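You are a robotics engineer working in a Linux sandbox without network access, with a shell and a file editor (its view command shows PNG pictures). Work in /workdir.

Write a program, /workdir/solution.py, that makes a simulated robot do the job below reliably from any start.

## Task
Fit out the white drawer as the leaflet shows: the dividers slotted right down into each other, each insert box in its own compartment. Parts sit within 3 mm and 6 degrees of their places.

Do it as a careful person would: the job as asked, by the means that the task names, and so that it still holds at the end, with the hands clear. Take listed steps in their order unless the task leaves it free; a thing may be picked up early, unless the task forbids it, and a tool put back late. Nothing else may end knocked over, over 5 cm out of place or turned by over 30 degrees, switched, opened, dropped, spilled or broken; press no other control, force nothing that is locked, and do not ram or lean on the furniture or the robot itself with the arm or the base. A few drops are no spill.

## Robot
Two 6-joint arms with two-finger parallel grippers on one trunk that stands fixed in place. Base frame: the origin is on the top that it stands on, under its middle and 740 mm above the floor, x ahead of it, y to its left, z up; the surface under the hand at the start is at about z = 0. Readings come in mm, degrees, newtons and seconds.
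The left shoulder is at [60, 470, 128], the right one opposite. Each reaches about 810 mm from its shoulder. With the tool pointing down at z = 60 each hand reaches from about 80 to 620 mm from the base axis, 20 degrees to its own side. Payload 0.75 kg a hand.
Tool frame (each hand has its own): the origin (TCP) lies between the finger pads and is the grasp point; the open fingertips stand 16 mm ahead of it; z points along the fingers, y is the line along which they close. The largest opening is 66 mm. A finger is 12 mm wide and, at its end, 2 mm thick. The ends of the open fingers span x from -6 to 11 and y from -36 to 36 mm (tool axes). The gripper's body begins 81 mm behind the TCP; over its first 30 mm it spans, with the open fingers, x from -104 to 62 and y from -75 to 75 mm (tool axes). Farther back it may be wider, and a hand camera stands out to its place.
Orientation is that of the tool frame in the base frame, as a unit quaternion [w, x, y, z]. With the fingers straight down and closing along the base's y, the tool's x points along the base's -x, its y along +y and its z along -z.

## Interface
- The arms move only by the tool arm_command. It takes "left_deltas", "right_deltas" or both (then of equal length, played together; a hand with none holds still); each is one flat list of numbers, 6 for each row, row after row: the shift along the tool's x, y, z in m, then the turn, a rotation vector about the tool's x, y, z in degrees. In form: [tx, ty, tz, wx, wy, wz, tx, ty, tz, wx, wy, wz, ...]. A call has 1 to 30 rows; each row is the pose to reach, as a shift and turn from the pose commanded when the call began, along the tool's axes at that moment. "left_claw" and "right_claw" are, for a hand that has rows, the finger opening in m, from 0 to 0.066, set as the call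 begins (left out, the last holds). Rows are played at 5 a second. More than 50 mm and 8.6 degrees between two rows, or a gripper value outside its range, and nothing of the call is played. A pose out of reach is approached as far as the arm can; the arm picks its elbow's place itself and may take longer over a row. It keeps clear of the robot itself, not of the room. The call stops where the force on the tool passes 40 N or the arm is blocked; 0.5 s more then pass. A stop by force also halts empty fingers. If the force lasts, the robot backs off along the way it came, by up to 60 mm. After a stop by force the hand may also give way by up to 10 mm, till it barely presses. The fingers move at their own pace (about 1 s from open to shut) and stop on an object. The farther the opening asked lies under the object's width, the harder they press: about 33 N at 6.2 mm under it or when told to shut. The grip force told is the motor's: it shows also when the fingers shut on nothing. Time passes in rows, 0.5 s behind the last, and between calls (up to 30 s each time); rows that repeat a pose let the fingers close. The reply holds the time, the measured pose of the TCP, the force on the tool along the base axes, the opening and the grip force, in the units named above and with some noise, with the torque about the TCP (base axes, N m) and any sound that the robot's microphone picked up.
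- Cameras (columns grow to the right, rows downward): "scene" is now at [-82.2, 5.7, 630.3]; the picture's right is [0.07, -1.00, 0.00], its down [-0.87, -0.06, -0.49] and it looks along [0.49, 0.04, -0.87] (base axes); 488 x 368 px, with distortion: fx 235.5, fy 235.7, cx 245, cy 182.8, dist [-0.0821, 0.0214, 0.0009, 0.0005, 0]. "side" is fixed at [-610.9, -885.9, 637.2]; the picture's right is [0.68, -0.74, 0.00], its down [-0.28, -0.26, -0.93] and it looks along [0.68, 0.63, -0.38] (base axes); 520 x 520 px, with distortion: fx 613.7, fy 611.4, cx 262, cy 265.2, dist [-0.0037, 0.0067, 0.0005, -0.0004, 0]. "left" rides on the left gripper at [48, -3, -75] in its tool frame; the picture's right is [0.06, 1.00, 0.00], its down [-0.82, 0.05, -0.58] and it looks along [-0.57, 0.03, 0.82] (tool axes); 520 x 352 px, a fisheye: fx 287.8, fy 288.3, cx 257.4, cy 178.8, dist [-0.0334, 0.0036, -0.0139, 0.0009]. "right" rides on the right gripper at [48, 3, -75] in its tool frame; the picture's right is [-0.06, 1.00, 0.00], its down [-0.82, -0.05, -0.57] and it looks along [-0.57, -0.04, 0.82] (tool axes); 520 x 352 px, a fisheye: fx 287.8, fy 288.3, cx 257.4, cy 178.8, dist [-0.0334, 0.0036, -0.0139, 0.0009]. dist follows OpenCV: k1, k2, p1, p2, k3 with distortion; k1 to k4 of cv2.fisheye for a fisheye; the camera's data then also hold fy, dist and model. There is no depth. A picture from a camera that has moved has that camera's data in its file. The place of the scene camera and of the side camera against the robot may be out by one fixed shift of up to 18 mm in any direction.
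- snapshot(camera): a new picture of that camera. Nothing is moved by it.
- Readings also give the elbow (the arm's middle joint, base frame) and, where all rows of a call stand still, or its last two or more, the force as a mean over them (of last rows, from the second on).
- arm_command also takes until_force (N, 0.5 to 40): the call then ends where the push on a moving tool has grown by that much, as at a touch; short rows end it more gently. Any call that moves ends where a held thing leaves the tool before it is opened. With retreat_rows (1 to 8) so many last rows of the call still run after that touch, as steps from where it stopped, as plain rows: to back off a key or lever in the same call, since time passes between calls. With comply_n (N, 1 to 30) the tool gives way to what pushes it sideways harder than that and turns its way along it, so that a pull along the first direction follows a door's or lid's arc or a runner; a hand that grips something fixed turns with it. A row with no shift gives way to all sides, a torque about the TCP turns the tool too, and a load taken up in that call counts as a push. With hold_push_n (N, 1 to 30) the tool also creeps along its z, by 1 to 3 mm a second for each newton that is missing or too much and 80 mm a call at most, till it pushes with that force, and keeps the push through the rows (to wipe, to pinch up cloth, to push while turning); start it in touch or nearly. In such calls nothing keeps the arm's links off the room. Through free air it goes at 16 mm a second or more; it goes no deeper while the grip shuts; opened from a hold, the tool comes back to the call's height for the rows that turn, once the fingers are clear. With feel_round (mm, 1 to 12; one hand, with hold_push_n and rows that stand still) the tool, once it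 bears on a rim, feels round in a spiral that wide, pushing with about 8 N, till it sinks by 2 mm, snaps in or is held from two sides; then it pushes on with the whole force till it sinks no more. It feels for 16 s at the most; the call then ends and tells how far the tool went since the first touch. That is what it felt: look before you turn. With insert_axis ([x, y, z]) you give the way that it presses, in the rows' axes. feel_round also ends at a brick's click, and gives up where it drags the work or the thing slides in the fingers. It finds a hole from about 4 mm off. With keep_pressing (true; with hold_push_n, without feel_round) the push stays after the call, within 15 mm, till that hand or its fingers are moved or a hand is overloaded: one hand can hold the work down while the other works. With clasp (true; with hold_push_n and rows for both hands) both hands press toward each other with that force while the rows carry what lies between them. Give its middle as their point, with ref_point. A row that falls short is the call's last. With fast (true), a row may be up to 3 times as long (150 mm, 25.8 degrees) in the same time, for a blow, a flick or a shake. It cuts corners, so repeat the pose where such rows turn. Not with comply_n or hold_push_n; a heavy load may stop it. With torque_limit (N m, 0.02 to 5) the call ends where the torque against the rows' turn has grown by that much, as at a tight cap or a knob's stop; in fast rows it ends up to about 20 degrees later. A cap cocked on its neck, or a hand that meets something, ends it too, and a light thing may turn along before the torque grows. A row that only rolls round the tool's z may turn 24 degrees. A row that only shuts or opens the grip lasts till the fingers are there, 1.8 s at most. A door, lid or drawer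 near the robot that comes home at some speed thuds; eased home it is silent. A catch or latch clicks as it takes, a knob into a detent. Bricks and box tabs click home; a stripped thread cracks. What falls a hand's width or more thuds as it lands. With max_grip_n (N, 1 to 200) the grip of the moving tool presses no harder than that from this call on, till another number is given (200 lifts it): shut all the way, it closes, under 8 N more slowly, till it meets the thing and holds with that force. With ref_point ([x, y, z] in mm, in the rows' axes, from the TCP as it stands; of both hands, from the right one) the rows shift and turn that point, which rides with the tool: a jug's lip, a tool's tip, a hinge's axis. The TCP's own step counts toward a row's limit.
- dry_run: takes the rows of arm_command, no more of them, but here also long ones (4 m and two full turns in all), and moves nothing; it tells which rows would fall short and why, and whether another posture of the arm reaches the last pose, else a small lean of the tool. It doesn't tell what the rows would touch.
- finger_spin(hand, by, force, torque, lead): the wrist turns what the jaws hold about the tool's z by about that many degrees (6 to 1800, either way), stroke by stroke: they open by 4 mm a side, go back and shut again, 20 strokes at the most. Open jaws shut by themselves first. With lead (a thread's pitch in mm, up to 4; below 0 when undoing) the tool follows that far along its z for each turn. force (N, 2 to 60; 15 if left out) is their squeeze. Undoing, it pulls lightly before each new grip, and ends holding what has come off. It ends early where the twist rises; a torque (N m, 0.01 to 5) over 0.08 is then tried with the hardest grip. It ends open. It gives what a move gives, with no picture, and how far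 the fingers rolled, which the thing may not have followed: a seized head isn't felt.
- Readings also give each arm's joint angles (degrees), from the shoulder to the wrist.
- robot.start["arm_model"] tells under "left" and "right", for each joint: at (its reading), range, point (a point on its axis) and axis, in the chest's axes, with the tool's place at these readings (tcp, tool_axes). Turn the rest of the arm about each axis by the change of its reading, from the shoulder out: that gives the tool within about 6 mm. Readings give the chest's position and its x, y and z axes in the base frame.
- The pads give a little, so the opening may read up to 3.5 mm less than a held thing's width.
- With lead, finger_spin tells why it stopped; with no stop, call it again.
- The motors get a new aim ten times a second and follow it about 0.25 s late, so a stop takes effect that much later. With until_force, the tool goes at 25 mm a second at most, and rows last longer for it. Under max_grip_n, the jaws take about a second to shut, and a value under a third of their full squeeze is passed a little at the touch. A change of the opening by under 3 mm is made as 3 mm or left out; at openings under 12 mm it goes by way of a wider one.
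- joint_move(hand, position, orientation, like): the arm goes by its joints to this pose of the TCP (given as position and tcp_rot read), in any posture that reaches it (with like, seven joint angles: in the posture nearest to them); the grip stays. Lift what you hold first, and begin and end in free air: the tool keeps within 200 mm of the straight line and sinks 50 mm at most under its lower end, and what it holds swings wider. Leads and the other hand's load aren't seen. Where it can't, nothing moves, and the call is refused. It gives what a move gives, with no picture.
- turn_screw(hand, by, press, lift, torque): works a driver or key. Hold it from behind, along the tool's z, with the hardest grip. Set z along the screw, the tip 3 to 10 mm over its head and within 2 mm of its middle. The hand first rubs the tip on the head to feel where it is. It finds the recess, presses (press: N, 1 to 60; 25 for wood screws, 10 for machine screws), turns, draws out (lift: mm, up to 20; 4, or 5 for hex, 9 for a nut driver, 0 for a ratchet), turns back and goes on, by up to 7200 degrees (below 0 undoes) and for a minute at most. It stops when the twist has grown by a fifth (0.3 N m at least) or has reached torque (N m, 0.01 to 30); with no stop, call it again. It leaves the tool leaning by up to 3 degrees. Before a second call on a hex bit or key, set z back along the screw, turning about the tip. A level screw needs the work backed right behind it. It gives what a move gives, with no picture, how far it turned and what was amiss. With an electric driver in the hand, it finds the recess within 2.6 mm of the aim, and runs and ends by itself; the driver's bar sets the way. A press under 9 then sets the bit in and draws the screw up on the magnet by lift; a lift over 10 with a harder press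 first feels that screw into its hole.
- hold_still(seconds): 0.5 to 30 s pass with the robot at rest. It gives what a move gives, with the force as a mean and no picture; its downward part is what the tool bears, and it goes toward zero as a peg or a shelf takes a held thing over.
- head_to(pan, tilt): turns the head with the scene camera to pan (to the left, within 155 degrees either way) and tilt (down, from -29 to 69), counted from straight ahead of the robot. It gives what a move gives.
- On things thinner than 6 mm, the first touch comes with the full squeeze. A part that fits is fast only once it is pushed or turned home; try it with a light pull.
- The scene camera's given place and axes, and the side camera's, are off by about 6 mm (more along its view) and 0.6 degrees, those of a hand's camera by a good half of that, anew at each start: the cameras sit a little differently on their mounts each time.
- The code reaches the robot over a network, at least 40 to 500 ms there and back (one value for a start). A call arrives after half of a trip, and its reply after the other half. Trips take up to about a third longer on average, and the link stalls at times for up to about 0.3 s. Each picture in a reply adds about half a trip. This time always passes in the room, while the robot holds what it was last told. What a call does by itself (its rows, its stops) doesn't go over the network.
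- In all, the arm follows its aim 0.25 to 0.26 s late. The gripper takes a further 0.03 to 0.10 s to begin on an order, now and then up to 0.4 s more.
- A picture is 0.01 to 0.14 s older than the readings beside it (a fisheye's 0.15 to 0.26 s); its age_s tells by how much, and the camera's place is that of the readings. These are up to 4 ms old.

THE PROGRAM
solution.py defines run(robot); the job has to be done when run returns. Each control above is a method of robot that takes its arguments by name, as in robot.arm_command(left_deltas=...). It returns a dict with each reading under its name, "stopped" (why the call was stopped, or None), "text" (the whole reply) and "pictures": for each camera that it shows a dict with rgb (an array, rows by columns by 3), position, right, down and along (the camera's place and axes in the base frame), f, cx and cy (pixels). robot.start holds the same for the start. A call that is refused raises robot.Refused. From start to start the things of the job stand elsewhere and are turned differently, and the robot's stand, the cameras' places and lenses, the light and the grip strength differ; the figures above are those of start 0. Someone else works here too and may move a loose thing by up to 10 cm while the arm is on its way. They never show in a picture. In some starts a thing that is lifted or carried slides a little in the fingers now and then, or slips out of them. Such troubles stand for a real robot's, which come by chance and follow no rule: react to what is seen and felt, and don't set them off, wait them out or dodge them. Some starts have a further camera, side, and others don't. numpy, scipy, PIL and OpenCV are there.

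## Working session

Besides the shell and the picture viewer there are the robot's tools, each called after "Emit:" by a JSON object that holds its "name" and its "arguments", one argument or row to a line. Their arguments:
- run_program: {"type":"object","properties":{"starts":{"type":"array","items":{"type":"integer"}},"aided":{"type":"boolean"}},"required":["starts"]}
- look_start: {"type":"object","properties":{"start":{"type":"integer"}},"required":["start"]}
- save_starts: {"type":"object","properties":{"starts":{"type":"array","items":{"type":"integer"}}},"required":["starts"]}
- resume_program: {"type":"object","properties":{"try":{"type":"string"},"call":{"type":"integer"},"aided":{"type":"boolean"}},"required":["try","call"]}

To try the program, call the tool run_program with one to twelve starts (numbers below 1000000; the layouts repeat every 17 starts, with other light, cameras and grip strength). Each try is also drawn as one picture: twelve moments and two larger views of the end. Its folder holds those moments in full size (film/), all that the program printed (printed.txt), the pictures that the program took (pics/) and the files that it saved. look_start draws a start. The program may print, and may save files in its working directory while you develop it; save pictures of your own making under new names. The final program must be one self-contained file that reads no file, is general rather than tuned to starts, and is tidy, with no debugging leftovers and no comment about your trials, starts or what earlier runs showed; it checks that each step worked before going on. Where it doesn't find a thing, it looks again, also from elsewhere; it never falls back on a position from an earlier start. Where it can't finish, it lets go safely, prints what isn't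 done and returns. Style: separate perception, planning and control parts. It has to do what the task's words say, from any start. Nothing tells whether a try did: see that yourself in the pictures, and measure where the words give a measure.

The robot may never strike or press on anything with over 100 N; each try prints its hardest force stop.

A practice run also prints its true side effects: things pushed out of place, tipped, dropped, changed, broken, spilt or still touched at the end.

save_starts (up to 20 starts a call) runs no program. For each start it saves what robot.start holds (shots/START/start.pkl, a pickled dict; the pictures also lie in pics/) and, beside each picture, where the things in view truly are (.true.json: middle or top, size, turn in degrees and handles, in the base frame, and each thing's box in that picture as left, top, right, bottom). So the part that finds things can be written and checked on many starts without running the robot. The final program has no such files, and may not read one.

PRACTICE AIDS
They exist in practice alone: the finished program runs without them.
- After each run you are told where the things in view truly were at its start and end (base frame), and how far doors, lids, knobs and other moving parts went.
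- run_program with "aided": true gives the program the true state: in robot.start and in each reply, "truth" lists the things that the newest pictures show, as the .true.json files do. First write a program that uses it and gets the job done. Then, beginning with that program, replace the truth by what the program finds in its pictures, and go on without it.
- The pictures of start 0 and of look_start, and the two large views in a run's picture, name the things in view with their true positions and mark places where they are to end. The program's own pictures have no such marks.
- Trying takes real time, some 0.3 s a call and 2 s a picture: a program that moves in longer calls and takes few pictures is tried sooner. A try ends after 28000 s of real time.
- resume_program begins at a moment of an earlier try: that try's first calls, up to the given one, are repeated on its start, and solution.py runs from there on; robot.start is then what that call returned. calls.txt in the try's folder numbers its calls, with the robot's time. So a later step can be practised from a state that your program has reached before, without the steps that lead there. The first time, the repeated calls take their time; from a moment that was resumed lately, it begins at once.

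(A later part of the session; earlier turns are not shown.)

```bash
cd /workdir && wc -l src/*.py dev/*.py && cat src/a_geom.py src/b_picture.py src/c_shapes.py
```

```text
   142 src/a_geom.py
    58 src/b_picture.py
   212 src/c_shapes.py
   305 src/d_fit.py
   108 src/e_hand.py
   221 src/f_survey.py
   177 src/g_world.py
   270 src/h_plan.py
   145 src/i_arm.py
   412 src/j_job.py
    49 dev/common.py
    26 dev/e1.py
    19 dev/e2.py
    23 dev/e3.py
     5 dev/e4.py
     4 dev/ed.py
    48 dev/explib.py
    29 dev/f1.py
    14 dev/f2.py
    23 dev/fing.py
    63 dev/fing2.py
    12 dev/g2.py
    39 dev/geo.py
    16 dev/joints.py
    23 dev/lag.py
    19 dev/lag2.py
    22 dev/lag3.py
     3 dev/lay.py
    39 dev/mock.py
    14 dev/mont.py
    20 dev/p1.py
    10 dev/p2.py
    15 dev/r1.py
     9 dev/r2.py
    20 dev/replay.py
    24 dev/s1.py
    24 dev/s2.py
    37 dev/s3.py
     6 dev/s4.py
    22 dev/s5.py
     9 dev/s6.py
    13 dev/s7.py
    15 dev/stats.py
    68 dev/suffix.py
    22 dev/sum.py
    16 dev/t1.py
    28 dev/t2.py
    14 dev/t3.py
    21 dev/t4.py
    13 dev/t5.py
     9 dev/t6.py
    14 dev/t7.py
    16 dev/t8.py
     9 dev/tt.py
    38 dev/x1.py
    17 dev/x_drop.py
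  3049 total
import itertools

import cv2
import numpy as np
from scipy import ndimage
from scipy.spatial.distance import cdist
from scipy.spatial.transform import Rotation

HANDS = ("left", "right")
X, Y, Z = np.eye(3)


# ======================================================================
# Geometry (millimetres; degrees where an angle is named, else radians)
# ======================================================================

def pose(position=(0, 0, 0), rotation=np.eye(3)):
    T = np.eye(4)
    T[:3, :3], T[:3, 3] = rotation, position
    return T


def inverse(T):
    return pose(-T[:3, :3].T @ T[:3, 3], T[:3, :3].T)


def apply(T, points):
    return np.asarray(points, float) @ T[:3, :3].T + T[:3, 3]


def rotation_of(vector):
    return cv2.Rodrigues(np.asarray(vector, float))[0]


def vector_of(rotation):
    return Rotation.from_matrix(rotation).as_rotvec()


def turn(axis, degrees):
    return pose(rotation=rotation_of(axis * np.radians(degrees)))


def on_table(x, y, yaw, z=0.0):
    return pose((x, y, z)) @ turn(Z, yaw)


def above(T, height):
    return pose(Z * height) @ T


def backed(tool, distance):
    """A tool pose drawn back along the fingers."""
    return tool @ pose(-Z * distance)


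def yaw_of(T):
    return np.degrees(np.arctan2(T[1, 0], T[0, 0]))


def tilt_of(T):
    return np.degrees(np.arccos(np.clip(T[2, 2], -1, 1)))


def nudge(T, step):
    """T shifted and turned by a 6-vector given in T's own axes."""
    return T @ pose(step[:3], rotation_of(step[3:]))


def offset(A, B):
    """The 6-vector for which nudge(A, vector) is B."""
    D = inverse(A) @ B
    return np.r_[D[:3, 3], vector_of(D[:3, :3])]


def gap(A, B):
    """Distance and angle (degrees) between two poses."""
    step = offset(A, B)
    return np.linalg.norm(step[:3]), np.degrees(np.linalg.norm(step[3:]))


def unit(v):
    return v / np.maximum(np.linalg.norm(v, axis=-1, keepdims=True), 1e-9)


def spread(shift, degrees):
    """Standard deviations of a pose as a 6-vector."""
    return np.r_[np.ones(3) * shift, np.radians(np.ones(3) * degrees)]


class Chain:
    """Kinematics of one arm: waist, shoulder, elbow and a roll-pitch-roll wrist."""

    JOINTS = [0, 1, 3, 4, 5, 6]

    def __init__(self, model, chest):
        points = np.array(model["point"])[self.JOINTS] + chest
        at = np.radians(model["at"])[self.JOINTS]
        self.limits = np.radians(model["range"])[self.JOINTS]
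        self.mirror = np.sign(model["axis"][0][2])
        self.shoulder = points[1]
        upper = points[2] - points[1]
        self.upper = np.linalg.norm(upper)
        self.fore = np.linalg.norm(points[4] - points[2])
        self.hand = np.linalg.norm(np.array(model["tcp"]) + chest - points[4])
        outward = rotation_of(Z * self.mirror * at[0]) @ X
        self.crook = np.arctan2(upper @ outward, upper[2]) - at[1]

    def frames(self, q):
        """Tool pose, and a point on and the direction of each joint axis."""
        waist = rotation_of(Z * self.mirror * q[0])
        elbow = self.shoulder + waist @ rotation_of(Y * (q[1] + self.crook)) @ Z * self.upper
        fore = waist @ rotation_of(Y * (q[1] + q[2]))
        wrist = elbow + fore[:, 2] * self.fore
        rolled = fore @ rotation_of(Z * self.mirror * q[3])
        tool = rolled @ rotation_of(Y * q[4]) @ rotation_of(Z * self.mirror * q[5])
        points = np.array([self.shoulder, self.shoulder, elbow, wrist, wrist, wrist])
        axes = np.array([Z * self.mirror, waist[:, 1], waist[:, 1], fore[:, 2] * self.mirror,
                         rolled[:, 1], tool[:, 2] * self.mirror])
        return pose(wrist + tool[:, 2] * self.hand, tool), points, axes

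    def forward(self, q):
        return self.frames(q)[0]

    def jacobian(self, q):
        """Shift and turn of the tool, in its own axes, for each joint."""
        T, points, axes = self.frames(q)
        return np.hstack([np.cross(axes, T[:3, 3] - points) @ T[:3, :3], axes @ T[:3, :3]]).T

    def solve(self, T):
        """Elbow-up joint angles for a tool pose, or None if it lies beyond the arm's length."""
        reach = T[:3, 3] - T[:3, 2] * self.hand - self.shoulder
        bend = (reach @ reach - self.upper ** 2 - self.fore ** 2) / (2 * self.upper * self.fore)
        if abs(bend) > 1:
            return None
        bend = np.arccos(bend)
        waist = np.arctan2(reach[1], reach[0])
        lean = (np.arctan2(np.hypot(reach[0], reach[1]), reach[2])
                - np.arctan2(self.fore * np.sin(bend), self.upper + self.fore * np.cos(bend)))
        W = (rotation_of(Z * waist) @ rotation_of(Y * (lean + bend))).T @ T[:3, :3]
        return np.array([self.mirror * waist, lean - self.crook, bend + self.crook,
                         self.mirror * np.arctan2(W[1, 2], W[0, 2]), np.arccos(np.clip(W[2, 2], -1, 1)),
                         self.mirror * np.arctan2(W[2, 1], -W[2, 0])])


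# ======================================================================
# Perception: pictures
# ======================================================================

class Picture:
    """A camera's picture with its lens model and the place that the robot gives for it."""

    FIELD = 1.03      # radians from the axis; beyond it a fisheye's picture is black

    def __init__(self, data):
        self.rgb = np.asarray(data["rgb"], np.float32)
        self.size = np.array(self.rgb.shape[1::-1])
        self.focal = np.array([data["f"], data.get("fy", data["f"])])
        self.centre = np.array([data["cx"], data["cy"]])
        self.dist = np.asarray(data.get("dist", np.zeros(5)), float)
        self.fisheye = data.get("model") == "fisheye"
        u, _, vt = np.linalg.svd(np.c_[data["right"], data["down"], data["along"]])
        self.given = pose(data["position"], u @ vt)

    def project(self, points):
        """Pixels of points given in the camera's frame."""
        k = self.dist
        if self.fisheye:
            radius = np.maximum(np.hypot(points[..., 0], points[..., 1]), 1e-9)
            angle = np.arctan2(radius, points[..., 2])
            a = np.minimum(angle, 1.2) ** 2
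            scale = angle * (1 + a * (k[0] + a * (k[1] + a * (k[2] + a * k[3])))) / radius
            return points[..., :2] * scale[..., None] * self.focal + self.centre
        x, y = np.moveaxis(points[..., :2] / np.maximum(points[..., 2:], 1.0), -1, 0)
        r = np.minimum(x * x + y * y, 4.0)
        scale = 1 + r * (k[0] + r * (k[1] + r * k[4]))
        return np.stack([x * scale + 2 * k[2] * x * y + k[3] * (r + 2 * x * x),
                         y * scale + 2 * k[3] * x * y + k[2] * (r + 2 * y * y)], -1) * self.focal + self.centre

    def rays(self, pixels):
        """Unit directions, in the camera's frame, through pixels."""
        flat = (np.asarray(pixels, float).reshape(-1, 1, 2) - self.centre) / self.focal
        undistort = cv2.fisheye.undistortPoints if self.fisheye else cv2.undistortPoints
        flat = undistort(flat, np.eye(3), self.dist).reshape(np.shape(pixels))
        return unit(np.concatenate([flat, np.ones_like(flat[..., :1])], -1))

    def covers(self, pixels, margin=2):
        inside = np.all((pixels >= margin) & (pixels <= self.size - 1 - margin), -1)
        if self.fisheye:
            inside &= np.linalg.norm(pixels - self.centre, axis=-1) < self.FIELD * self.focal[0] * 0.94 - margin
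        return inside


def sample(image, pixels, method=cv2.INTER_LINEAR):
    """Values of an image at pixels (any leading shape)."""
    shape = pixels.shape[:-1]
    count = int(np.prod(shape))
    grid = np.zeros((count // 512 + 1, 512, 2), np.float32)
    grid.reshape(-1, 2)[:count] = pixels.reshape(-1, 2)
    values = cv2.remap(image, grid, None, method, borderMode=cv2.BORDER_REPLICATE)
    return values.reshape((-1,) + image.shape[2:])[:count].reshape(shape + image.shape[2:])


# ======================================================================
# Perception: what the things look like
# ======================================================================

TABLE, WHITE, PLY, FACE, OAK, GROOVE, RED, BLUE, PAPER, DARK_RED, DARK_BLUE = range(11)
# Warmth (red against blue), redness (red against green) and log brightness of each surface.
LOOKS = np.array([(-0.08, -0.035, -0.4), (0.0, 0.0, 0.0), (0.115, 0.04, 0.15), (0.24, 0.085, -0.25),
                  (0.29, 0.11, -0.2), (0.14, 0.05, -0.7), (0.5, 0.43, -0.95), (-0.41, -0.23, -0.95), (0.03, 0.01, 0.15),
                  (0.5, 0.43, -1.8), (-0.41, -0.23, -1.8)])

PITCH = 54.0            # from one compartment to the next
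HALF_LENGTH, HALF_WIDTH = 105.0, 78.0       # inside of the drawer
FLOOR, RIM, FRONT_TOP, WALL, GROOVE_DEPTH = 9.0, 58.0, 62.0, 15.0, 5.0
HOLDER_FLOOR, HOLDER_TOP = 6.0, 22.0
BOARD, BOARD_HEIGHT, SLOT = 6.0, 45.0, 7.0
BOX, BOX_HEIGHT, BOX_WALL = 46.0, 60.0, 3.0
LONG_AT = (-PITCH / 2, PITCH / 2)
SHORT_AT = (-PITCH, 0.0, PITCH)


class Shape:
    """A union of blocks (x0, x1, y0, y1, z0, z1), each with a surface for its x, y and z faces.

    Its edges may be rounded, and it may taper to `foot` times its width at z = 0.
    """

    def __init__(self, blocks, rounding=0.0, foot=1.0):
        bounds = np.array([block[:6] for block in blocks], float).reshape(-1, 3, 2)
        self.low, self.high = bounds[..., 0], bounds[..., 1]
        self.surfaces = np.array([np.broadcast_to(block[6], 3) for block in blocks])
        self.extent = np.array([self.low.min(0), self.high.max(0)])
        self.corners = np.array(list(itertools.product(*self.extent.T)))
        self.edges, self.bulges = map(np.array, zip(*self._creases(bounds)))
        self.rounding, self.foot, self.flare = rounding, foot, (1 - foot) / self.extent[1, 2]
        self.grain = 0.6 + rounding / 4        # how sharply its edges show
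        self.edges *= foot / (1 - self.flare * self.edges[..., 2:])

    def _creases(self, bounds):
        """Each edge's ends and, where it is convex, the sum of its faces' normals."""
        cuts = [np.unique(bounds[:, axis]) for axis in range(3)]
        middles = np.stack(np.meshgrid(*[(c[1:] + c[:-1]) / 2 for c in cuts], indexing="ij"), -1)[..., None, :]
        solid = np.pad(((middles > self.low) & (middles < self.high)).all(-1).any(-1), 1).astype(int)
        for axis in range(3):
            u, v = (axis + 1) % 3, (axis + 2) % 3
            s = solid.transpose(u, v, axis)
            quarters = np.array([s[1:, 1:], s[:-1, 1:], s[1:, :-1], s[:-1, :-1]])
            kind = np.tensordot([1, 2, 4, 8], quarters, 1) * (quarters.sum(0) % 2)
            for i, j in np.argwhere(kind.any(-1)):
                changes = np.flatnonzero(np.diff(kind[i, j]))
                for first, last in zip(changes, changes[1:]):
                    if kind[i, j, last]:
                        ends = np.empty((2, 3))
                        ends[:, u], ends[:, v], ends[:, axis] = cuts[u][i], cuts[v][j], cuts[axis][[first, last]]
                        bulge = np.zeros(3)
                        bulge[[u, v]] = {1: (-1, -1), 2: (1, -1), 4: (-1, 1), 8: (1, 1)}.get(kind[i, j, last], 0)
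                        yield ends, bulge

    def cast(self, origin, rays):
        """Distance to, surface of and face axis of the first hit of each ray."""
        scale, growth = self.foot + self.flare * origin[2], self.flare * rays[:, 2]
        origin = origin / scale
        rays = rays - growth[:, None] * origin          # a projective map takes the taper out
        slopes = 1 / np.where(np.abs(rays) < 1e-9, 1e-9, rays)
        distance, surface, face = np.full(len(rays), np.inf), np.zeros(len(rays), int), np.zeros(len(rays), int)
        a, b = (self.extent - origin)[:, None] * slopes
        near = np.flatnonzero(np.maximum(np.minimum(a, b).max(1), 0) <= np.maximum(a, b).min(1))
        slopes = slopes[near].T.astype(np.float32)[:, None]
        a, b = (np.array([self.low, self.high]) - origin).astype(np.float32).transpose(0, 2, 1)[..., None] * slopes
        entries = np.minimum(a, b)
        entry = entries.max(0)
        entry[(entry > np.maximum(a, b).min(0)) | (entry < 0)] = np.inf
        block, ray = entry.argmin(0), np.arange(len(near))
        distance[near], face[near] = entry[block, ray], entries[:, block, ray].argmax(0)
        surface[near] = self.surfaces[block, face[near]]
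        hit = np.isfinite(distance)
        distance[hit] *= scale / (1 - growth[hit] * distance[hit])
        return distance, surface, face


def between_slots(half, slots, width=SLOT):
    """The stretches of -half..half that remain between slots."""
    cuts = [-half] + [at + side * width / 2 for at in slots for side in (-1, 1)] + [half]
    return list(zip(cuts[::2], cuts[1::2]))


def drawer_shape():
    """Origin under the middle of the inside; the front with its handle faces -y."""
    a, b, wall = HALF_LENGTH, HALF_WIDTH, (WHITE, WHITE, PLY)
    blocks = [(-a - WALL, a + WALL, -b, b, 0, FLOOR, WHITE), (-a - WALL, a + WALL, b, b + WALL, 0, RIM, wall),
              (-126, 126, -b - WALL, -b, 0, FRONT_TOP, (PLY, WHITE, PLY)), (-40, 40, -b - 31, -b - WALL, 33, 43, OAK)]
    for side in (-1, 1):
        inner, groove, core, outer = side * (a + np.array([0, GROOVE_DEPTH, 10, WALL]))
        blocks.append((*sorted((groove, core)), -b, b, 0, RIM, (GROOVE, GROOVE, PLY)))
        blocks.append((*sorted((core, outer)), -b, b, 0, RIM, wall))
        blocks += [(*sorted((inner, groove)), *span, 0, RIM, (WHITE, GROOVE, PLY)) for span in between_slots(b, LONG_AT)]
    return Shape(blocks)


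def divider_shape(length, slots, slots_up):
    """Origin in the middle of the lower edge, x along the board."""
    lower, upper = (0, BOARD_HEIGHT / 2), (BOARD_HEIGHT / 2, BOARD_HEIGHT)
    whole, cut = (lower, upper) if slots_up else (upper, lower)
    thick, wood = (-BOARD / 2, BOARD / 2), (GROOVE, FACE, PLY)
    return Shape([(-length / 2, length / 2, *thick, *whole, wood)]
                 + [(*span, *thick, *cut, wood) for span in between_slots(length / 2, slots)])


def holder_shape(length, width, slots):
    """Origin under the middle, x along the slots."""
    along = (-length / 2, length / 2)
    return Shape([(*along, -width / 2, width / 2, 0, HOLDER_FLOOR, OAK)]
                 + [(*along, *span, HOLDER_FLOOR, HOLDER_TOP, OAK) for span in between_slots(width / 2, slots, 8)])


def box_shape(colour, inside):
    """Origin under the middle."""
    out, core, inner = BOX / 2 - np.array([0, 0.5, 1]) * BOX_WALL
    blocks = [(-out, out, -out, out, 0, 1, colour), (-inner, inner, -inner, inner, 1, BOX_WALL, inside)]
    for far, near, surfaces in ((out, core, colour), (core, inner, (inside, inside, colour))):
        for span in ((-far, -near), (near, far)):
            blocks += [(*span, -far, far, 1, BOX_HEIGHT, surfaces), (-far, far, *span, 1, BOX_HEIGHT, surfaces)]
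    return Shape(blocks, rounding=1.8, foot=0.925)


HOLDER_SLOTS = {"long": (-30.0, 30.0), "short": (-50.0, 0.0, 50.0)}
SHEET_WIDTH, SHEET_HEIGHT, SHEET_LEAN = 420.0, 302.0, 30.0
SHAPES = {"drawer": drawer_shape(),
          "long": divider_shape(218, SHORT_AT, True), "short": divider_shape(154, LONG_AT, False),
          "long holder": holder_shape(120, 100, HOLDER_SLOTS["long"]),
          "short holder": holder_shape(100, 140, HOLDER_SLOTS["short"]),
          "red": box_shape(RED, DARK_RED), "blue": box_shape(BLUE, DARK_BLUE),
          "leaflet": Shape([(-SHEET_WIDTH / 2, SHEET_WIDTH / 2, 0, 1, 0, SHEET_HEIGHT, PAPER)])}
DIVIDERS, BOXES = ("long", "short"), ("red", "blue")
PARTS = DIVIDERS + BOXES        # in the order of the leaflet's steps


def title_of(kind):
    return kind + " divider" * (kind in DIVIDERS) + " insert box" * (kind in BOXES)


class Frame:
    """A pose, in the world or riding on a parent frame; with a kind it is one of the things."""

    def __init__(self, local, parent=None, kind=None):
        self.local, self.parent, self.kind, self.fallen = local, parent, kind, False

    @property
    def title(self):
        return title_of(self.kind)

    @property
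    def shape(self):
        return SHAPES[self.kind]

    @property
    def world(self):
        return self.parent.world @ self.local if self.parent else self.local

    @property
    def middle(self):
        return apply(self.world, self.shape.extent.mean(0))

    def contains(self, point):
        inside = apply(inverse(self.world), point)
        return bool(np.all((inside > self.shape.extent[0]) & (inside < self.shape.extent[1])))

    def rides_on(self, frame):
        return self is frame or bool(self.parent and self.parent.rides_on(frame))

    def attach(self, parent):
        self.local = inverse(parent.world) @ self.world if parent else self.world
        self.parent = parent

    def basis(self):
        """The nudge that each of the frame's six unknowns causes."""
        return np.eye(6)

    def correct(self, step):
        self.local = nudge(self.local, step)


class Hand(Frame):
    """Where a tool truly is: the motors' angles plus their errors, which are its unknowns."""

    def __init__(self, name, chain):
        super().__init__(pose())
        self.name, self.chain = name, chain
        self.motors, self.error, self.opening, self.force = np.zeros(6), np.zeros(6), 0.0, np.zeros(3)

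    @property
    def joints(self):
        return self.motors + self.error

    def read(self, reply):
        """Takes over new readings; the finely told position refines the coarsely told angles."""
        angles = np.radians(reply[self.name + "_joint angles"])[Chain.JOINTS]
        T = self.chain.forward(angles)
        J = T[:3, :3] @ self.chain.jacobian(angles)[:3]
        miss = np.array(reply[self.name + "_position"]) - T[:3, 3]
        self.motors = angles + J.T @ np.linalg.solve(J @ J.T + 100 ** 2 * np.eye(3), miss)
        self.opening = reply[self.name + "_width"]
        self.force = np.array(reply.get(self.name + "_mean force", reply[self.name + "_ft_force"]))
        self.local = self.chain.forward(self.joints)

    def basis(self):
        return self.chain.jacobian(self.joints)

    def correct(self, step):
        self.error = self.error + step
        self.local = self.chain.forward(self.joints)
```

```bash
cd /workdir && cat src/d_fit.py src/e_hand.py
```

```text
# ======================================================================
# Perception: fitting the things' edges to pictures
# ======================================================================

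def looks_of(rgb):
    """Warmth, redness and log brightness, as in LOOKS."""
    r, g, b = np.moveaxis(np.maximum(rgb, 0), -1, 0)
    return np.stack([(r - b) / (r + b + 12), (r - g) / (r + g + 12), np.log((r + g + b) / 3 + 12)], -1)


class View:
    """A picture, the frame of its camera and a mask of what the robot hides in it."""

    def __init__(self, picture, camera, hidden=None):
        self.picture, self.camera = picture, camera
        self.hidden = np.zeros(picture.rgb.shape[:2], np.uint8) if hidden is None else hidden
        self._coarse = {}

    def project(self, points):
        return self.picture.project(apply(inverse(self.camera.world), points))

    def shows(self, pixels):
        return self.picture.covers(pixels) & (sample(self.hidden, pixels, cv2.INTER_NEAREST) == 0)

    def trace(self, things, pixels):
        """Distance, surface and face number (-1: none of the things) seen at pixels."""
        C = self.camera.world
        rays = self.picture.rays(pixels).reshape(-1, 3) @ C[:3, :3].T
        distance, surface, face = np.full(len(rays), np.inf), np.full(len(rays), TABLE), np.full(len(rays), -1)
        for number, thing in enumerate(things):
            T = inverse(thing.world)
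            d, s, f = thing.shape.cast(apply(T, C[:3, 3]), rays @ T[:3, :3].T)
            first = d < distance
            distance[first], surface[first], face[first] = d[first], s[first], 3 * number + f[first]
        return [a.reshape(pixels.shape[:-1]) for a in (distance, surface, face)]

    def across(self, points, tangents, grain):
        """Pixels of edge points, a step across the edge at each, and the steps that a mm along each axis makes.

        A step is a pixel long or, close to the camera, `grain` mm.
        """
        pixels = self.project(points)
        slope = np.stack([self.project(points + 0.1 * axis) - pixels for axis in (X, Y, Z)], -1) / 0.1
        along = unit(np.einsum("nij,nj->ni", slope, tangents))
        normals = np.c_[along[:, 1], -along[:, 0]]
        gain = np.einsum("ni,nij->nj", normals, slope)
        length = np.maximum(np.linalg.norm(gain, axis=1) * grain, 1.0)[:, None]
        return pixels, normals * length, gain / length

    def slopes(self, frame, points, gain, owners):
        """How far the owners' points move in the picture (by gain) with each unknown of a frame."""
        T = frame.world
        rides = {owner: owner.rides_on(frame) - self.camera.rides_on(frame) for owner in set(owners)}
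        gain = gain @ T[:3, :3] * np.array([rides[owner] for owner in owners])[:, None]
        return np.hstack([gain, np.cross(apply(inverse(T), points), gain)]) @ frame.basis()

    def on_level(self, pixels, height):
        """The points at a height that are seen at pixels."""
        C = self.camera.world
        rays = self.picture.rays(pixels) @ C[:3, :3].T
        return C[:3, 3] + rays * (height - C[2, 3]) / np.minimum(rays[..., 2:], -1e-3)

    def coarse(self, scale):
        """Pixels, looks and validity of the picture at a coarser scale."""
        if scale not in self._coarse:
            size = self.picture.size // scale
            pixels = (np.stack(np.meshgrid(*map(np.arange, size)), -1) + 0.5) * scale - 0.5
            looks = looks_of(cv2.resize(self.picture.rgb, tuple(size), interpolation=cv2.INTER_AREA))
            self._coarse[scale] = pixels, looks - np.median(looks, (0, 1)), self.shows(pixels).astype(np.float32)
        return self._coarse[scale]

    def match_colours(self, things, tracked, reach, scale):
        """Slides the drawn colours of the tracked things over the picture: best likeness and its shift."""
        pixels, seen, shown = self.coarse(scale)
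        corners = self.project(np.vstack([apply(thing.world, thing.shape.corners) for thing in tracked])) / scale
        margin = 4 + 0.1 * np.ptp(corners, axis=0)
        (left, top), (right, bottom) = np.clip([corners.min(0) - margin, corners.max(0) + margin],
                                               0, shown.shape[::-1]).astype(int)
        if min(right - left, bottom - top) < 3:
            return 0.0, np.zeros(2)
        _, surface, face = self.trace(things, pixels[top:bottom, left:right])
        mine = np.isin(face // 3, [things.index(thing) for thing in tracked]).astype(np.uint8)
        if not mine.any():
            return 0.0, np.zeros(2)
        region = cv2.dilate(mine, np.ones((7, 7), np.uint8)).astype(np.float32)
        pad = reach // scale
        window = np.s_[top:bottom + 2 * pad, left:right + 2 * pad]
        shown = np.pad(shown, pad)[window]

        def total(a, b):
            return cv2.matchTemplate(np.float32(shown * a), np.float32(region * b), cv2.TM_CCORR)

        count = total(1, 1) + 1
        both = seen_only = drawn_only = 0
        for channel, weight in enumerate((0.0, 0.0, 1.0) if tracked[0].kind == "leaflet" else (1.0, 1.0, 0.2)):
            a, b = np.pad(seen[..., channel], pad)[window] * weight, LOOKS[surface, channel] * weight
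            sum_a, sum_b = total(a, 1), total(1, b)
            both = both + total(a, b) - sum_a * sum_b / count
            seen_only = seen_only + total(a * a, 1) - sum_a ** 2 / count
            drawn_only = drawn_only + total(1, b * b) - sum_b ** 2 / count
        score = both / (np.sqrt(np.maximum(seen_only * drawn_only, 0)) * 0.8 + 0.2 * drawn_only + 0.05)
        score *= (count / count.max()) ** 0.15
        return score.max(), (np.array(np.unravel_index(score.argmax(), score.shape))[::-1] - pad) * scale


class Probes:
    """Short scan lines across the edges that a view should show, and the edges found along them."""

    STEP = 0.5        # px between the readings of a scan line

    def __init__(self, view, points, tangents, owners, expected, leeway, trust, reach, grain=0.0):
        self.view, self.points, self.owners, self.trust = view, points, owners, trust
        self.pixels, self.normals, self.gain = view.across(points, tangents, grain)
        self.contrast = np.linalg.norm(expected * (1, 1, 0.2), axis=1) > 0.1
        self._scan(expected, leeway, reach)

    def _scan(self, expected, leeway, reach):
        s = np.arange(-reach - 2, reach + 2.01, self.STEP)
        line = self.pixels[:, None] + self.normals[:, None] * s[:, None]
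        aside = self.normals[:, None, ::-1] * (1, -1)
        rgb = np.mean([sample(self.view.picture.rgb, line + k * aside, cv2.INTER_CUBIC) for k in (-1.2, 0, 1.2)], 0)
        slope = ndimage.gaussian_filter1d(rgb, 1.2, 1, order=1) / self.STEP
        strength = np.linalg.norm(slope @ np.array([(0.25, 0.25, 0.25), (1, 0, -1), (0.5, -0.5, 0)]).T, axis=-1)
        before, here, after = strength[:, 3:-5], strength[:, 4:-4], strength[:, 5:-3]
        peak = (here > before) & (here >= after)
        self.found = s[4:-4] + peak * self.STEP * 0.5 * (after - before) / np.maximum(2 * here - before - after, 1e-6)
        looks = looks_of(rgb)
        change = looks[:, 7:-1] - looks[:, 1:-7]
        likeness = np.exp(-0.5 * (((change - expected[:, None]) / leeway[:, None]) ** 2).sum(-1))
        clarity = here / (rgb[:, 4:-4].mean(-1) + 40)
        shown = self.view.shows(line)
        self.quality = peak * likeness * clarity ** 2 / (clarity ** 2 + 0.05 ** 2) * shown[:, 4:-4]


def probe_things(view, things, tracked, reach):
    """Probes on the visible edges of the tracked things, or None; the other things only hide them."""
    ends = np.concatenate([apply(thing.world, thing.shape.edges) for thing in tracked])
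    owners = np.concatenate([[thing] * len(thing.shape.edges) for thing in tracked])
    pixels, spacing = view.project(ends), 5.0 if view.picture.fisheye else 3.0
    counts = np.minimum(np.linalg.norm(pixels[:, 1] - pixels[:, 0], axis=1) / spacing + 0.3, 80).astype(int)
    edge = np.repeat(np.arange(len(ends)), counts)
    share = (np.arange(len(edge)) - (np.cumsum(counts) - counts)[edge] + 0.5) / counts[edge]
    run = ends[edge, 1] - ends[edge, 0]
    points, tangents = ends[edge, 0] + run * share[:, None], unit(run)
    grain = np.array([owner.shape.grain for owner in owners])[edge]
    pixels, normals, _ = view.across(points, tangents, grain)
    keep = np.flatnonzero(view.shows(pixels))
    if len(keep):
        distance = np.linalg.norm(points[keep] - view.camera.world[:3, 3], axis=1)
        keep = keep[view.trace(things, pixels[keep])[0] > distance - 0.5]
    if not len(keep):
        return None
    _, surface, face = view.trace(things, pixels[keep] + normals[keep] * np.array([-2.2, -0.3, 0.3, 2.2])[:, None, None])
    looks = LOOKS[surface]
    inner, outer = looks[2] - looks[1], looks[3] - looks[0]
    clean = (surface[0] == surface[1]) & (surface[2] == surface[3]) & (face[0] == face[1]) & (face[2] == face[3])
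    stark = (inner[:, 0] * outer[:, 0] > 0.01) & (np.abs(outer[:, 0] - inner[:, 0]) < 1.2 * np.abs(inner[:, 0]))
    trust = np.where(stark, np.where(clean, 1.0, 0.4), 0.25 * (clean & (face[1] % 3 != face[2] % 3)))
    trust /= 1 + np.bincount(edge[keep], trust > 0)[edge[keep]] / 12
    used = trust > 0
    if not used.any():
        return None
    leeway = np.where((surface == PAPER).any(0)[:, None], (0.2, 0.1, 0.25), (0.05, 0.04, 0.6)) + 0.45 * np.abs(outer)
    leeway[(np.abs(looks[..., 1]) > 0.2).all(0), :2] += 0.2        # strong colours change with the light
    keep = keep[used]
    bulges = np.concatenate([thing.shape.bulges @ thing.world[:3, :3].T for thing in tracked])[edge[keep]]
    outward = unit(np.cross(tangents[keep], points[keep] - view.camera.world[:3, 3]))
    jut = (outward * bulges).sum(1)
    worn = (jut - np.clip(jut, -1, 1)) * [owner.shape.rounding for owner in owners[edge[keep]]]
    return Probes(view, points[keep] - outward * worn[:, None], tangents[keep], owners[edge[keep]],
                  outer[used], leeway[used], trust[used], reach, grain[keep])


class Belief:
    """The joint uncertainty of all frames: of the things, the hands and the scene camera."""

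    def __init__(self):
        self.frames, self.covariance = [], np.zeros((0, 0))

    def span(self, frames):
        return np.concatenate([6 * self.frames.index(frame) + np.arange(6) for frame in frames])

    def doubt(self, *frames):
        return self.covariance[np.ix_(self.span(frames), self.span(frames))]

    def loosen(self, frame, deviations, about=pose()):
        """Adds uncertainty, given in the axes of a pose `about` within the frame."""
        R, lever = about[:3, :3], np.cross(about[:3, 3], about[:3, :3].T).T
        moves = np.block([[R, lever], [np.zeros((3, 3)), R]]) * deviations
        self.covariance[np.ix_(self.span([frame]), self.span([frame]))] += moves @ moves.T

    def reset(self, frame, deviations, about=pose()):
        if frame not in self.frames:
            self.frames.append(frame)
            self.covariance = np.pad(self.covariance, (0, 6))
        self.covariance[self.span([frame])] = self.covariance[:, self.span([frame])] = 0
        self.loosen(frame, deviations, about)

    def save(self):
        return self.covariance.copy(), [(frame, dict(vars(frame))) for frame in self.frames]

    def restore(self, saved):
        self.covariance, self.frames = saved[0].copy(), [frame for frame, _ in saved[1]]
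        for frame, state in saved[1]:
            vars(frame).update(state)

    def fit(self, views, things, tracked, reaches, slide=0):
        """Fits the tracked things in the views and passes what that tells on to all other frames.

        With `slide` (px), the things' colours are first slid onto those in each picture.
        """
        riders = list(tracked) + [view.camera for view in views]
        involved = [frame for frame in self.frames if any(rider.rides_on(frame) for rider in riders)]
        fit = Fit(involved, self.doubt(*involved))
        for view in views if slide else ():
            fit.slide(view, tracked[0], view.match_colours(things, tracked, slide, 4 if slide > 20 else 2)[1])
        fit.run(lambda reach: [probe_things(view, things, tracked, reach) for view in views], reaches)
        gain = np.linalg.solve(fit.prior, self.covariance[self.span(involved)]).T
        for frame, step in zip(self.frames, (gain @ fit.moved).reshape(-1, 6)):
            if frame not in involved:
                frame.correct(step)
        self.covariance = self.covariance - gain @ (fit.prior - fit.covariance) @ gain.T
        self.covariance = (self.covariance + self.covariance.T) / 2
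        return fit


class Fit:
    """Corrects frames, within their prior covariance, so that predicted edges meet pictured ones."""

    NOISE = 0.35      # px
    CLUTTER = 0.06    # an edge of less quality than this counts as not found

    def __init__(self, frames, prior):
        self.frames, self.prior, self.covariance = frames, prior, prior
        self.moved, self.score, self.probes = np.zeros(len(prior)), 0.0, []
        self.owners = self.matched = self.trust = np.zeros(0)

    def slide(self, view, thing, shift):
        """The likeliest correction that shifts a thing so in a picture."""
        middle = np.tile(thing.middle, (2, 1))
        gain = np.stack([view.project(middle[0] + axis) - view.project(middle[0]) for axis in (X, Y, Z)], -1)
        J = np.hstack([view.slopes(frame, middle, gain, [thing, thing]) for frame in self.frames])
        self._correct(self.prior @ J.T @ np.linalg.solve(J @ self.prior @ J.T + 2 * np.eye(2), shift))

    def run(self, probe, reaches):
        """`probe(reach)` gives the Probes for the frames as they stand."""
        for reach in reaches:
            self.probes = [p for p in probe(reach) if p]
            if self.probes:
                self._improve(reach)
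        return self

    def support(self, *things):
        """The share of the things' clear edges that was found; 0 if hardly any is in view."""
        trust = self.trust * np.array([not things or owner in things for owner in self.owners], bool)
        return float(trust @ self.matched) / (trust.sum() + 0.5)

    def evidence(self):
        """What the edges found say for the fit, less what those not found say against it."""
        return float(self.trust @ (3.0 * self.matched - 2))

    def _correct(self, step):
        self.moved = self.moved + step
        for frame, part in zip(self.frames, step.reshape(-1, 6)):
            frame.correct(part)

    def _improve(self, reach):
        J = np.block([[p.view.slopes(frame, p.points, p.gain, p.owners) for frame in self.frames] for p in self.probes])
        quality, found, trust, contrast, self.owners = (np.concatenate([getattr(p, name) for p in self.probes])
                                                        for name in ("quality", "found", "trust", "contrast", "owners"))
        stiffness = np.linalg.inv(self.prior)
        best = np.argsort(-quality, 1)[:, :max(3, int(reach * 0.6))]
        quality, found = np.take_along_axis(quality, best, 1), np.take_along_axis(found, best, 1)

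        def settle(step, widths):
            for width in widths:
                pull = quality * np.exp(-0.5 * np.minimum(((found - (J @ step)[:, None]) / width) ** 2, 60))
                match, pull = pull.max(1), pull ** 2
                aim = (pull * found).sum(1) / np.maximum(pull.sum(1), 1e-30)
                weight = trust * match / (match + 2 * self.CLUTTER) / max(self.NOISE, width / 2) ** 2
                information = J.T * weight @ J + stiffness
                step = np.linalg.solve(information, J.T @ (weight * aim) - stiffness @ self.moved)
            total = step + self.moved
            return trust @ np.log1p(match / self.CLUTTER) - 0.5 * total @ stiffness @ total, step, information, match

        results = [settle(np.zeros(len(self.prior)), np.geomspace(reach / 2, 0.7, 10))]
        if reach > 5:
            results += [settle(step, np.geomspace(2.5, 0.7, 7)) for step in self._guesses(J, quality, found, trust, reach)]
        self.score, step, information, match = max(results, key=lambda result: result[0])
        self.covariance = np.linalg.inv(information)
        self.matched, self.trust = match > self.CLUTTER, trust * contrast
        self._correct(step)

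    def _guesses(self, J, quality, found, trust, reach):
        """The most promising of many steps drawn from the frames' uncertainty."""
        draws = np.random.default_rng(0).standard_normal((100 * reach, len(J.T))) @ np.linalg.cholesky(self.prior).T
        shifts = draws @ J.T
        scale = min(1.0, 0.55 * reach / max(shifts.std(), 1e-6))
        grid = np.arange(-reach - 6, reach + 7)
        table = (quality[..., None] * np.exp(-0.5 * ((found[..., None] - grid) / 2.0) ** 2)).max(1)
        cells = np.clip(np.rint(shifts * scale - grid[0]).astype(int), 0, len(grid) - 1)
        scores = np.log1p(table / (3 * self.CLUTTER))[np.arange(len(J)), cells] @ trust
        return draws[np.argsort(-scores)[:reach]] * scale


# ======================================================================
# Perception: the robot in its own pictures
# ======================================================================

FINGERTIPS = pose((3.8, 0, 16.5))       # the middle of the fingers' ends, in the tool frame
# Outline of the finger on the +y side, in the tool frame with the gripper shut.
FINGER_EDGES = np.array([((-24.8, 6.5, -50), (-1.1, 0.1, 16.5)), ((-1.1, 0.1, 16.5), (8.8, 0.1, 16.5)),
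                         ((8.8, 1.9, 16.5), (16.9, 18.2, -23)), ((25.1, 10, -43.1), (25.1, 24.6, -43.1))])
KNUCKLE, KNUCKLE_RADIUS = np.array([17.1, 26.6, -49.3]), 10.1
MIRROR = np.array([1, -1, 1])


def knuckle_points(degrees):
    angles = np.radians(degrees)
    return KNUCKLE + KNUCKLE_RADIUS * np.c_[np.cos(angles), 0 * angles, np.sin(angles)]


def finger_outline(opening):
    """Points and tangents of the outline of both fingers as the hand's camera sees it."""
    arc = knuckle_points(np.linspace(25, -55, 9))
    points, tangents = [(arc[1:] + arc[:-1]) / 2], [unit(arc[1:] - arc[:-1])]
    for (a, b), count in zip(FINGER_EDGES, (24, 5, 20, 8)):
        points.append(a + (b - a) * (np.arange(count)[:, None] + 1) / (count + 1))
        tangents.append(np.tile(unit(b - a), (count, 1)))
    points, tangents = np.vstack(points) + Y * opening / 2, np.vstack(tangents)
    return np.r_[points, points * MIRROR], np.r_[tangents, -tangents * MIRROR]


def fit_mount(mount, shots):
    """Finds how the camera sits on the hand from (picture, opening) pairs that show its fingers."""
    hand = Frame(pose())
    camera = Frame(mount, hand)

    def probe(reach):
        for picture, opening in shots:
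            points, tangents = finger_outline(opening)
            each = np.ones((len(points), 1))
            yield Probes(View(picture, camera), points, tangents, np.array([hand] * len(points)),
                         each * (-0.07, -0.04, 1.0), each * (0.08, 0.06, 1.05), each[:, 0] * 0.5, reach)

    fit = Fit([camera], np.diag(spread(4.0, 0.35) ** 2)).run(probe, (30, 16, 8, 3, 2))
    return camera.local, fit.support()


def fill_outline(mask, view, points, value=1):
    """Fills a closed outline whose sides are straight in the world."""
    run = np.roll(points, -1, 0) - points
    dense = (points[:, None] + run[:, None] * np.linspace(0, 1, 8, endpoint=False)[:, None]).reshape(-1, 3)
    cv2.fillPoly(mask, [np.rint(view.project(dense)).astype(np.int32)], value)


def finger_mask(view, tool, opening):
    """What its own fingers hide from a hand's camera."""
    outline = np.vstack([(-35, 9.3, -79), FINGER_EDGES[0], FINGER_EDGES[1, 1], FINGER_EDGES[2, 0], (18.3, 21.1, -30),
                         knuckle_points(np.linspace(50, -60, 7)), (21, 27, -60), (20, 27, -85)])
    knuckle = knuckle_points(np.linspace(60, -60, 7))
    mask = np.zeros(view.hidden.shape, np.uint8)
    for part in (outline, np.r_[knuckle[1:], knuckle[:0:-1] - Y * 19]):
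        for side in (1, MIRROR):
            fill_outline(mask, view, apply(tool, (part + Y * opening / 2) * side))
    return cv2.dilate(mask, np.ones((7, 7), np.uint8))


def beads(a, b, radius, count):
    """A row of spheres (x, y, z, radius) from a to b."""
    return np.c_[np.linspace(a, b, count), np.full(count, radius)]


def moved_balls(T, balls):
    return np.c_[apply(T, balls[:, :3]), balls[:, 3]]


FINGER_BALLS = np.vstack([beads((0, 1, 15.5), (-23, 7, -50), 1, 9), beads((8, 1, 15.5), (17, 6, -33), 1, 7),
                          beads((8, 1, 15.5), (18, 21, -30), 1, 7), beads((0, 1, 15.5), (-21, 26, -45), 1, 9),
                          beads((17, 12, -49), (17, 22, -49), 11, 2), beads((-15, 17, -66), (8, 17, -66), 16, 2)])
GRIPPER_BALLS = [np.vstack([beads((x, -63, -95), (x, 63, -95), 18, 7) for x in (-14, 14)]),
                 np.vstack([beads((-45, y, -126), (-88, y, -112), 21, 3) for y in (-12, 12)]),
                 beads((52, 0, -81), (34, 0, -98), 16, 2), beads((0, 0, -130), (0, 0, -200), 42, 3)]


def gripper_balls(opening):
    """Spheres round the fingers and the gripper, in convex groups, in the tool frame."""
    finger = FINGER_BALLS + (0, opening / 2, 0, 0)
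    return [finger, finger * (1, -1, 1, 1)] + GRIPPER_BALLS


def arm_balls(chain, joints, opening):
    """The same in the world, with the forearm and the upper arm."""
    T, (shoulder, _, elbow, wrist, _, _), _ = chain.frames(joints)
    return ([moved_balls(T, group) for group in gripper_balls(opening)]
            + [beads(elbow, wrist, 42, 7), beads(shoulder, elbow, 45, 7)])


def ball_mask(view, groups):
    """What groups of spheres hide from a camera."""
    mask = np.zeros(view.hidden.shape, np.uint8)
    C = view.camera.world
    ring = np.c_[np.cos(np.arange(8) * np.pi / 4), np.sin(np.arange(8) * np.pi / 4)]
    for group in groups:
        sight = group[:, :3] - C[:3, 3]
        ahead = unit(sight) @ C[:3, 2] > 0.2
        if ahead.any():
            radii = 2 + 1.1 * view.picture.focal[0] * group[ahead, 3] / np.linalg.norm(sight[ahead], axis=1)
            rim = view.project(group[ahead, :3])[:, None] + radii[:, None, None] * ring
            cv2.fillConvexPoly(mask, cv2.convexHull(np.rint(rim).astype(np.int32).reshape(-1, 2)), 1)
    return mask
```

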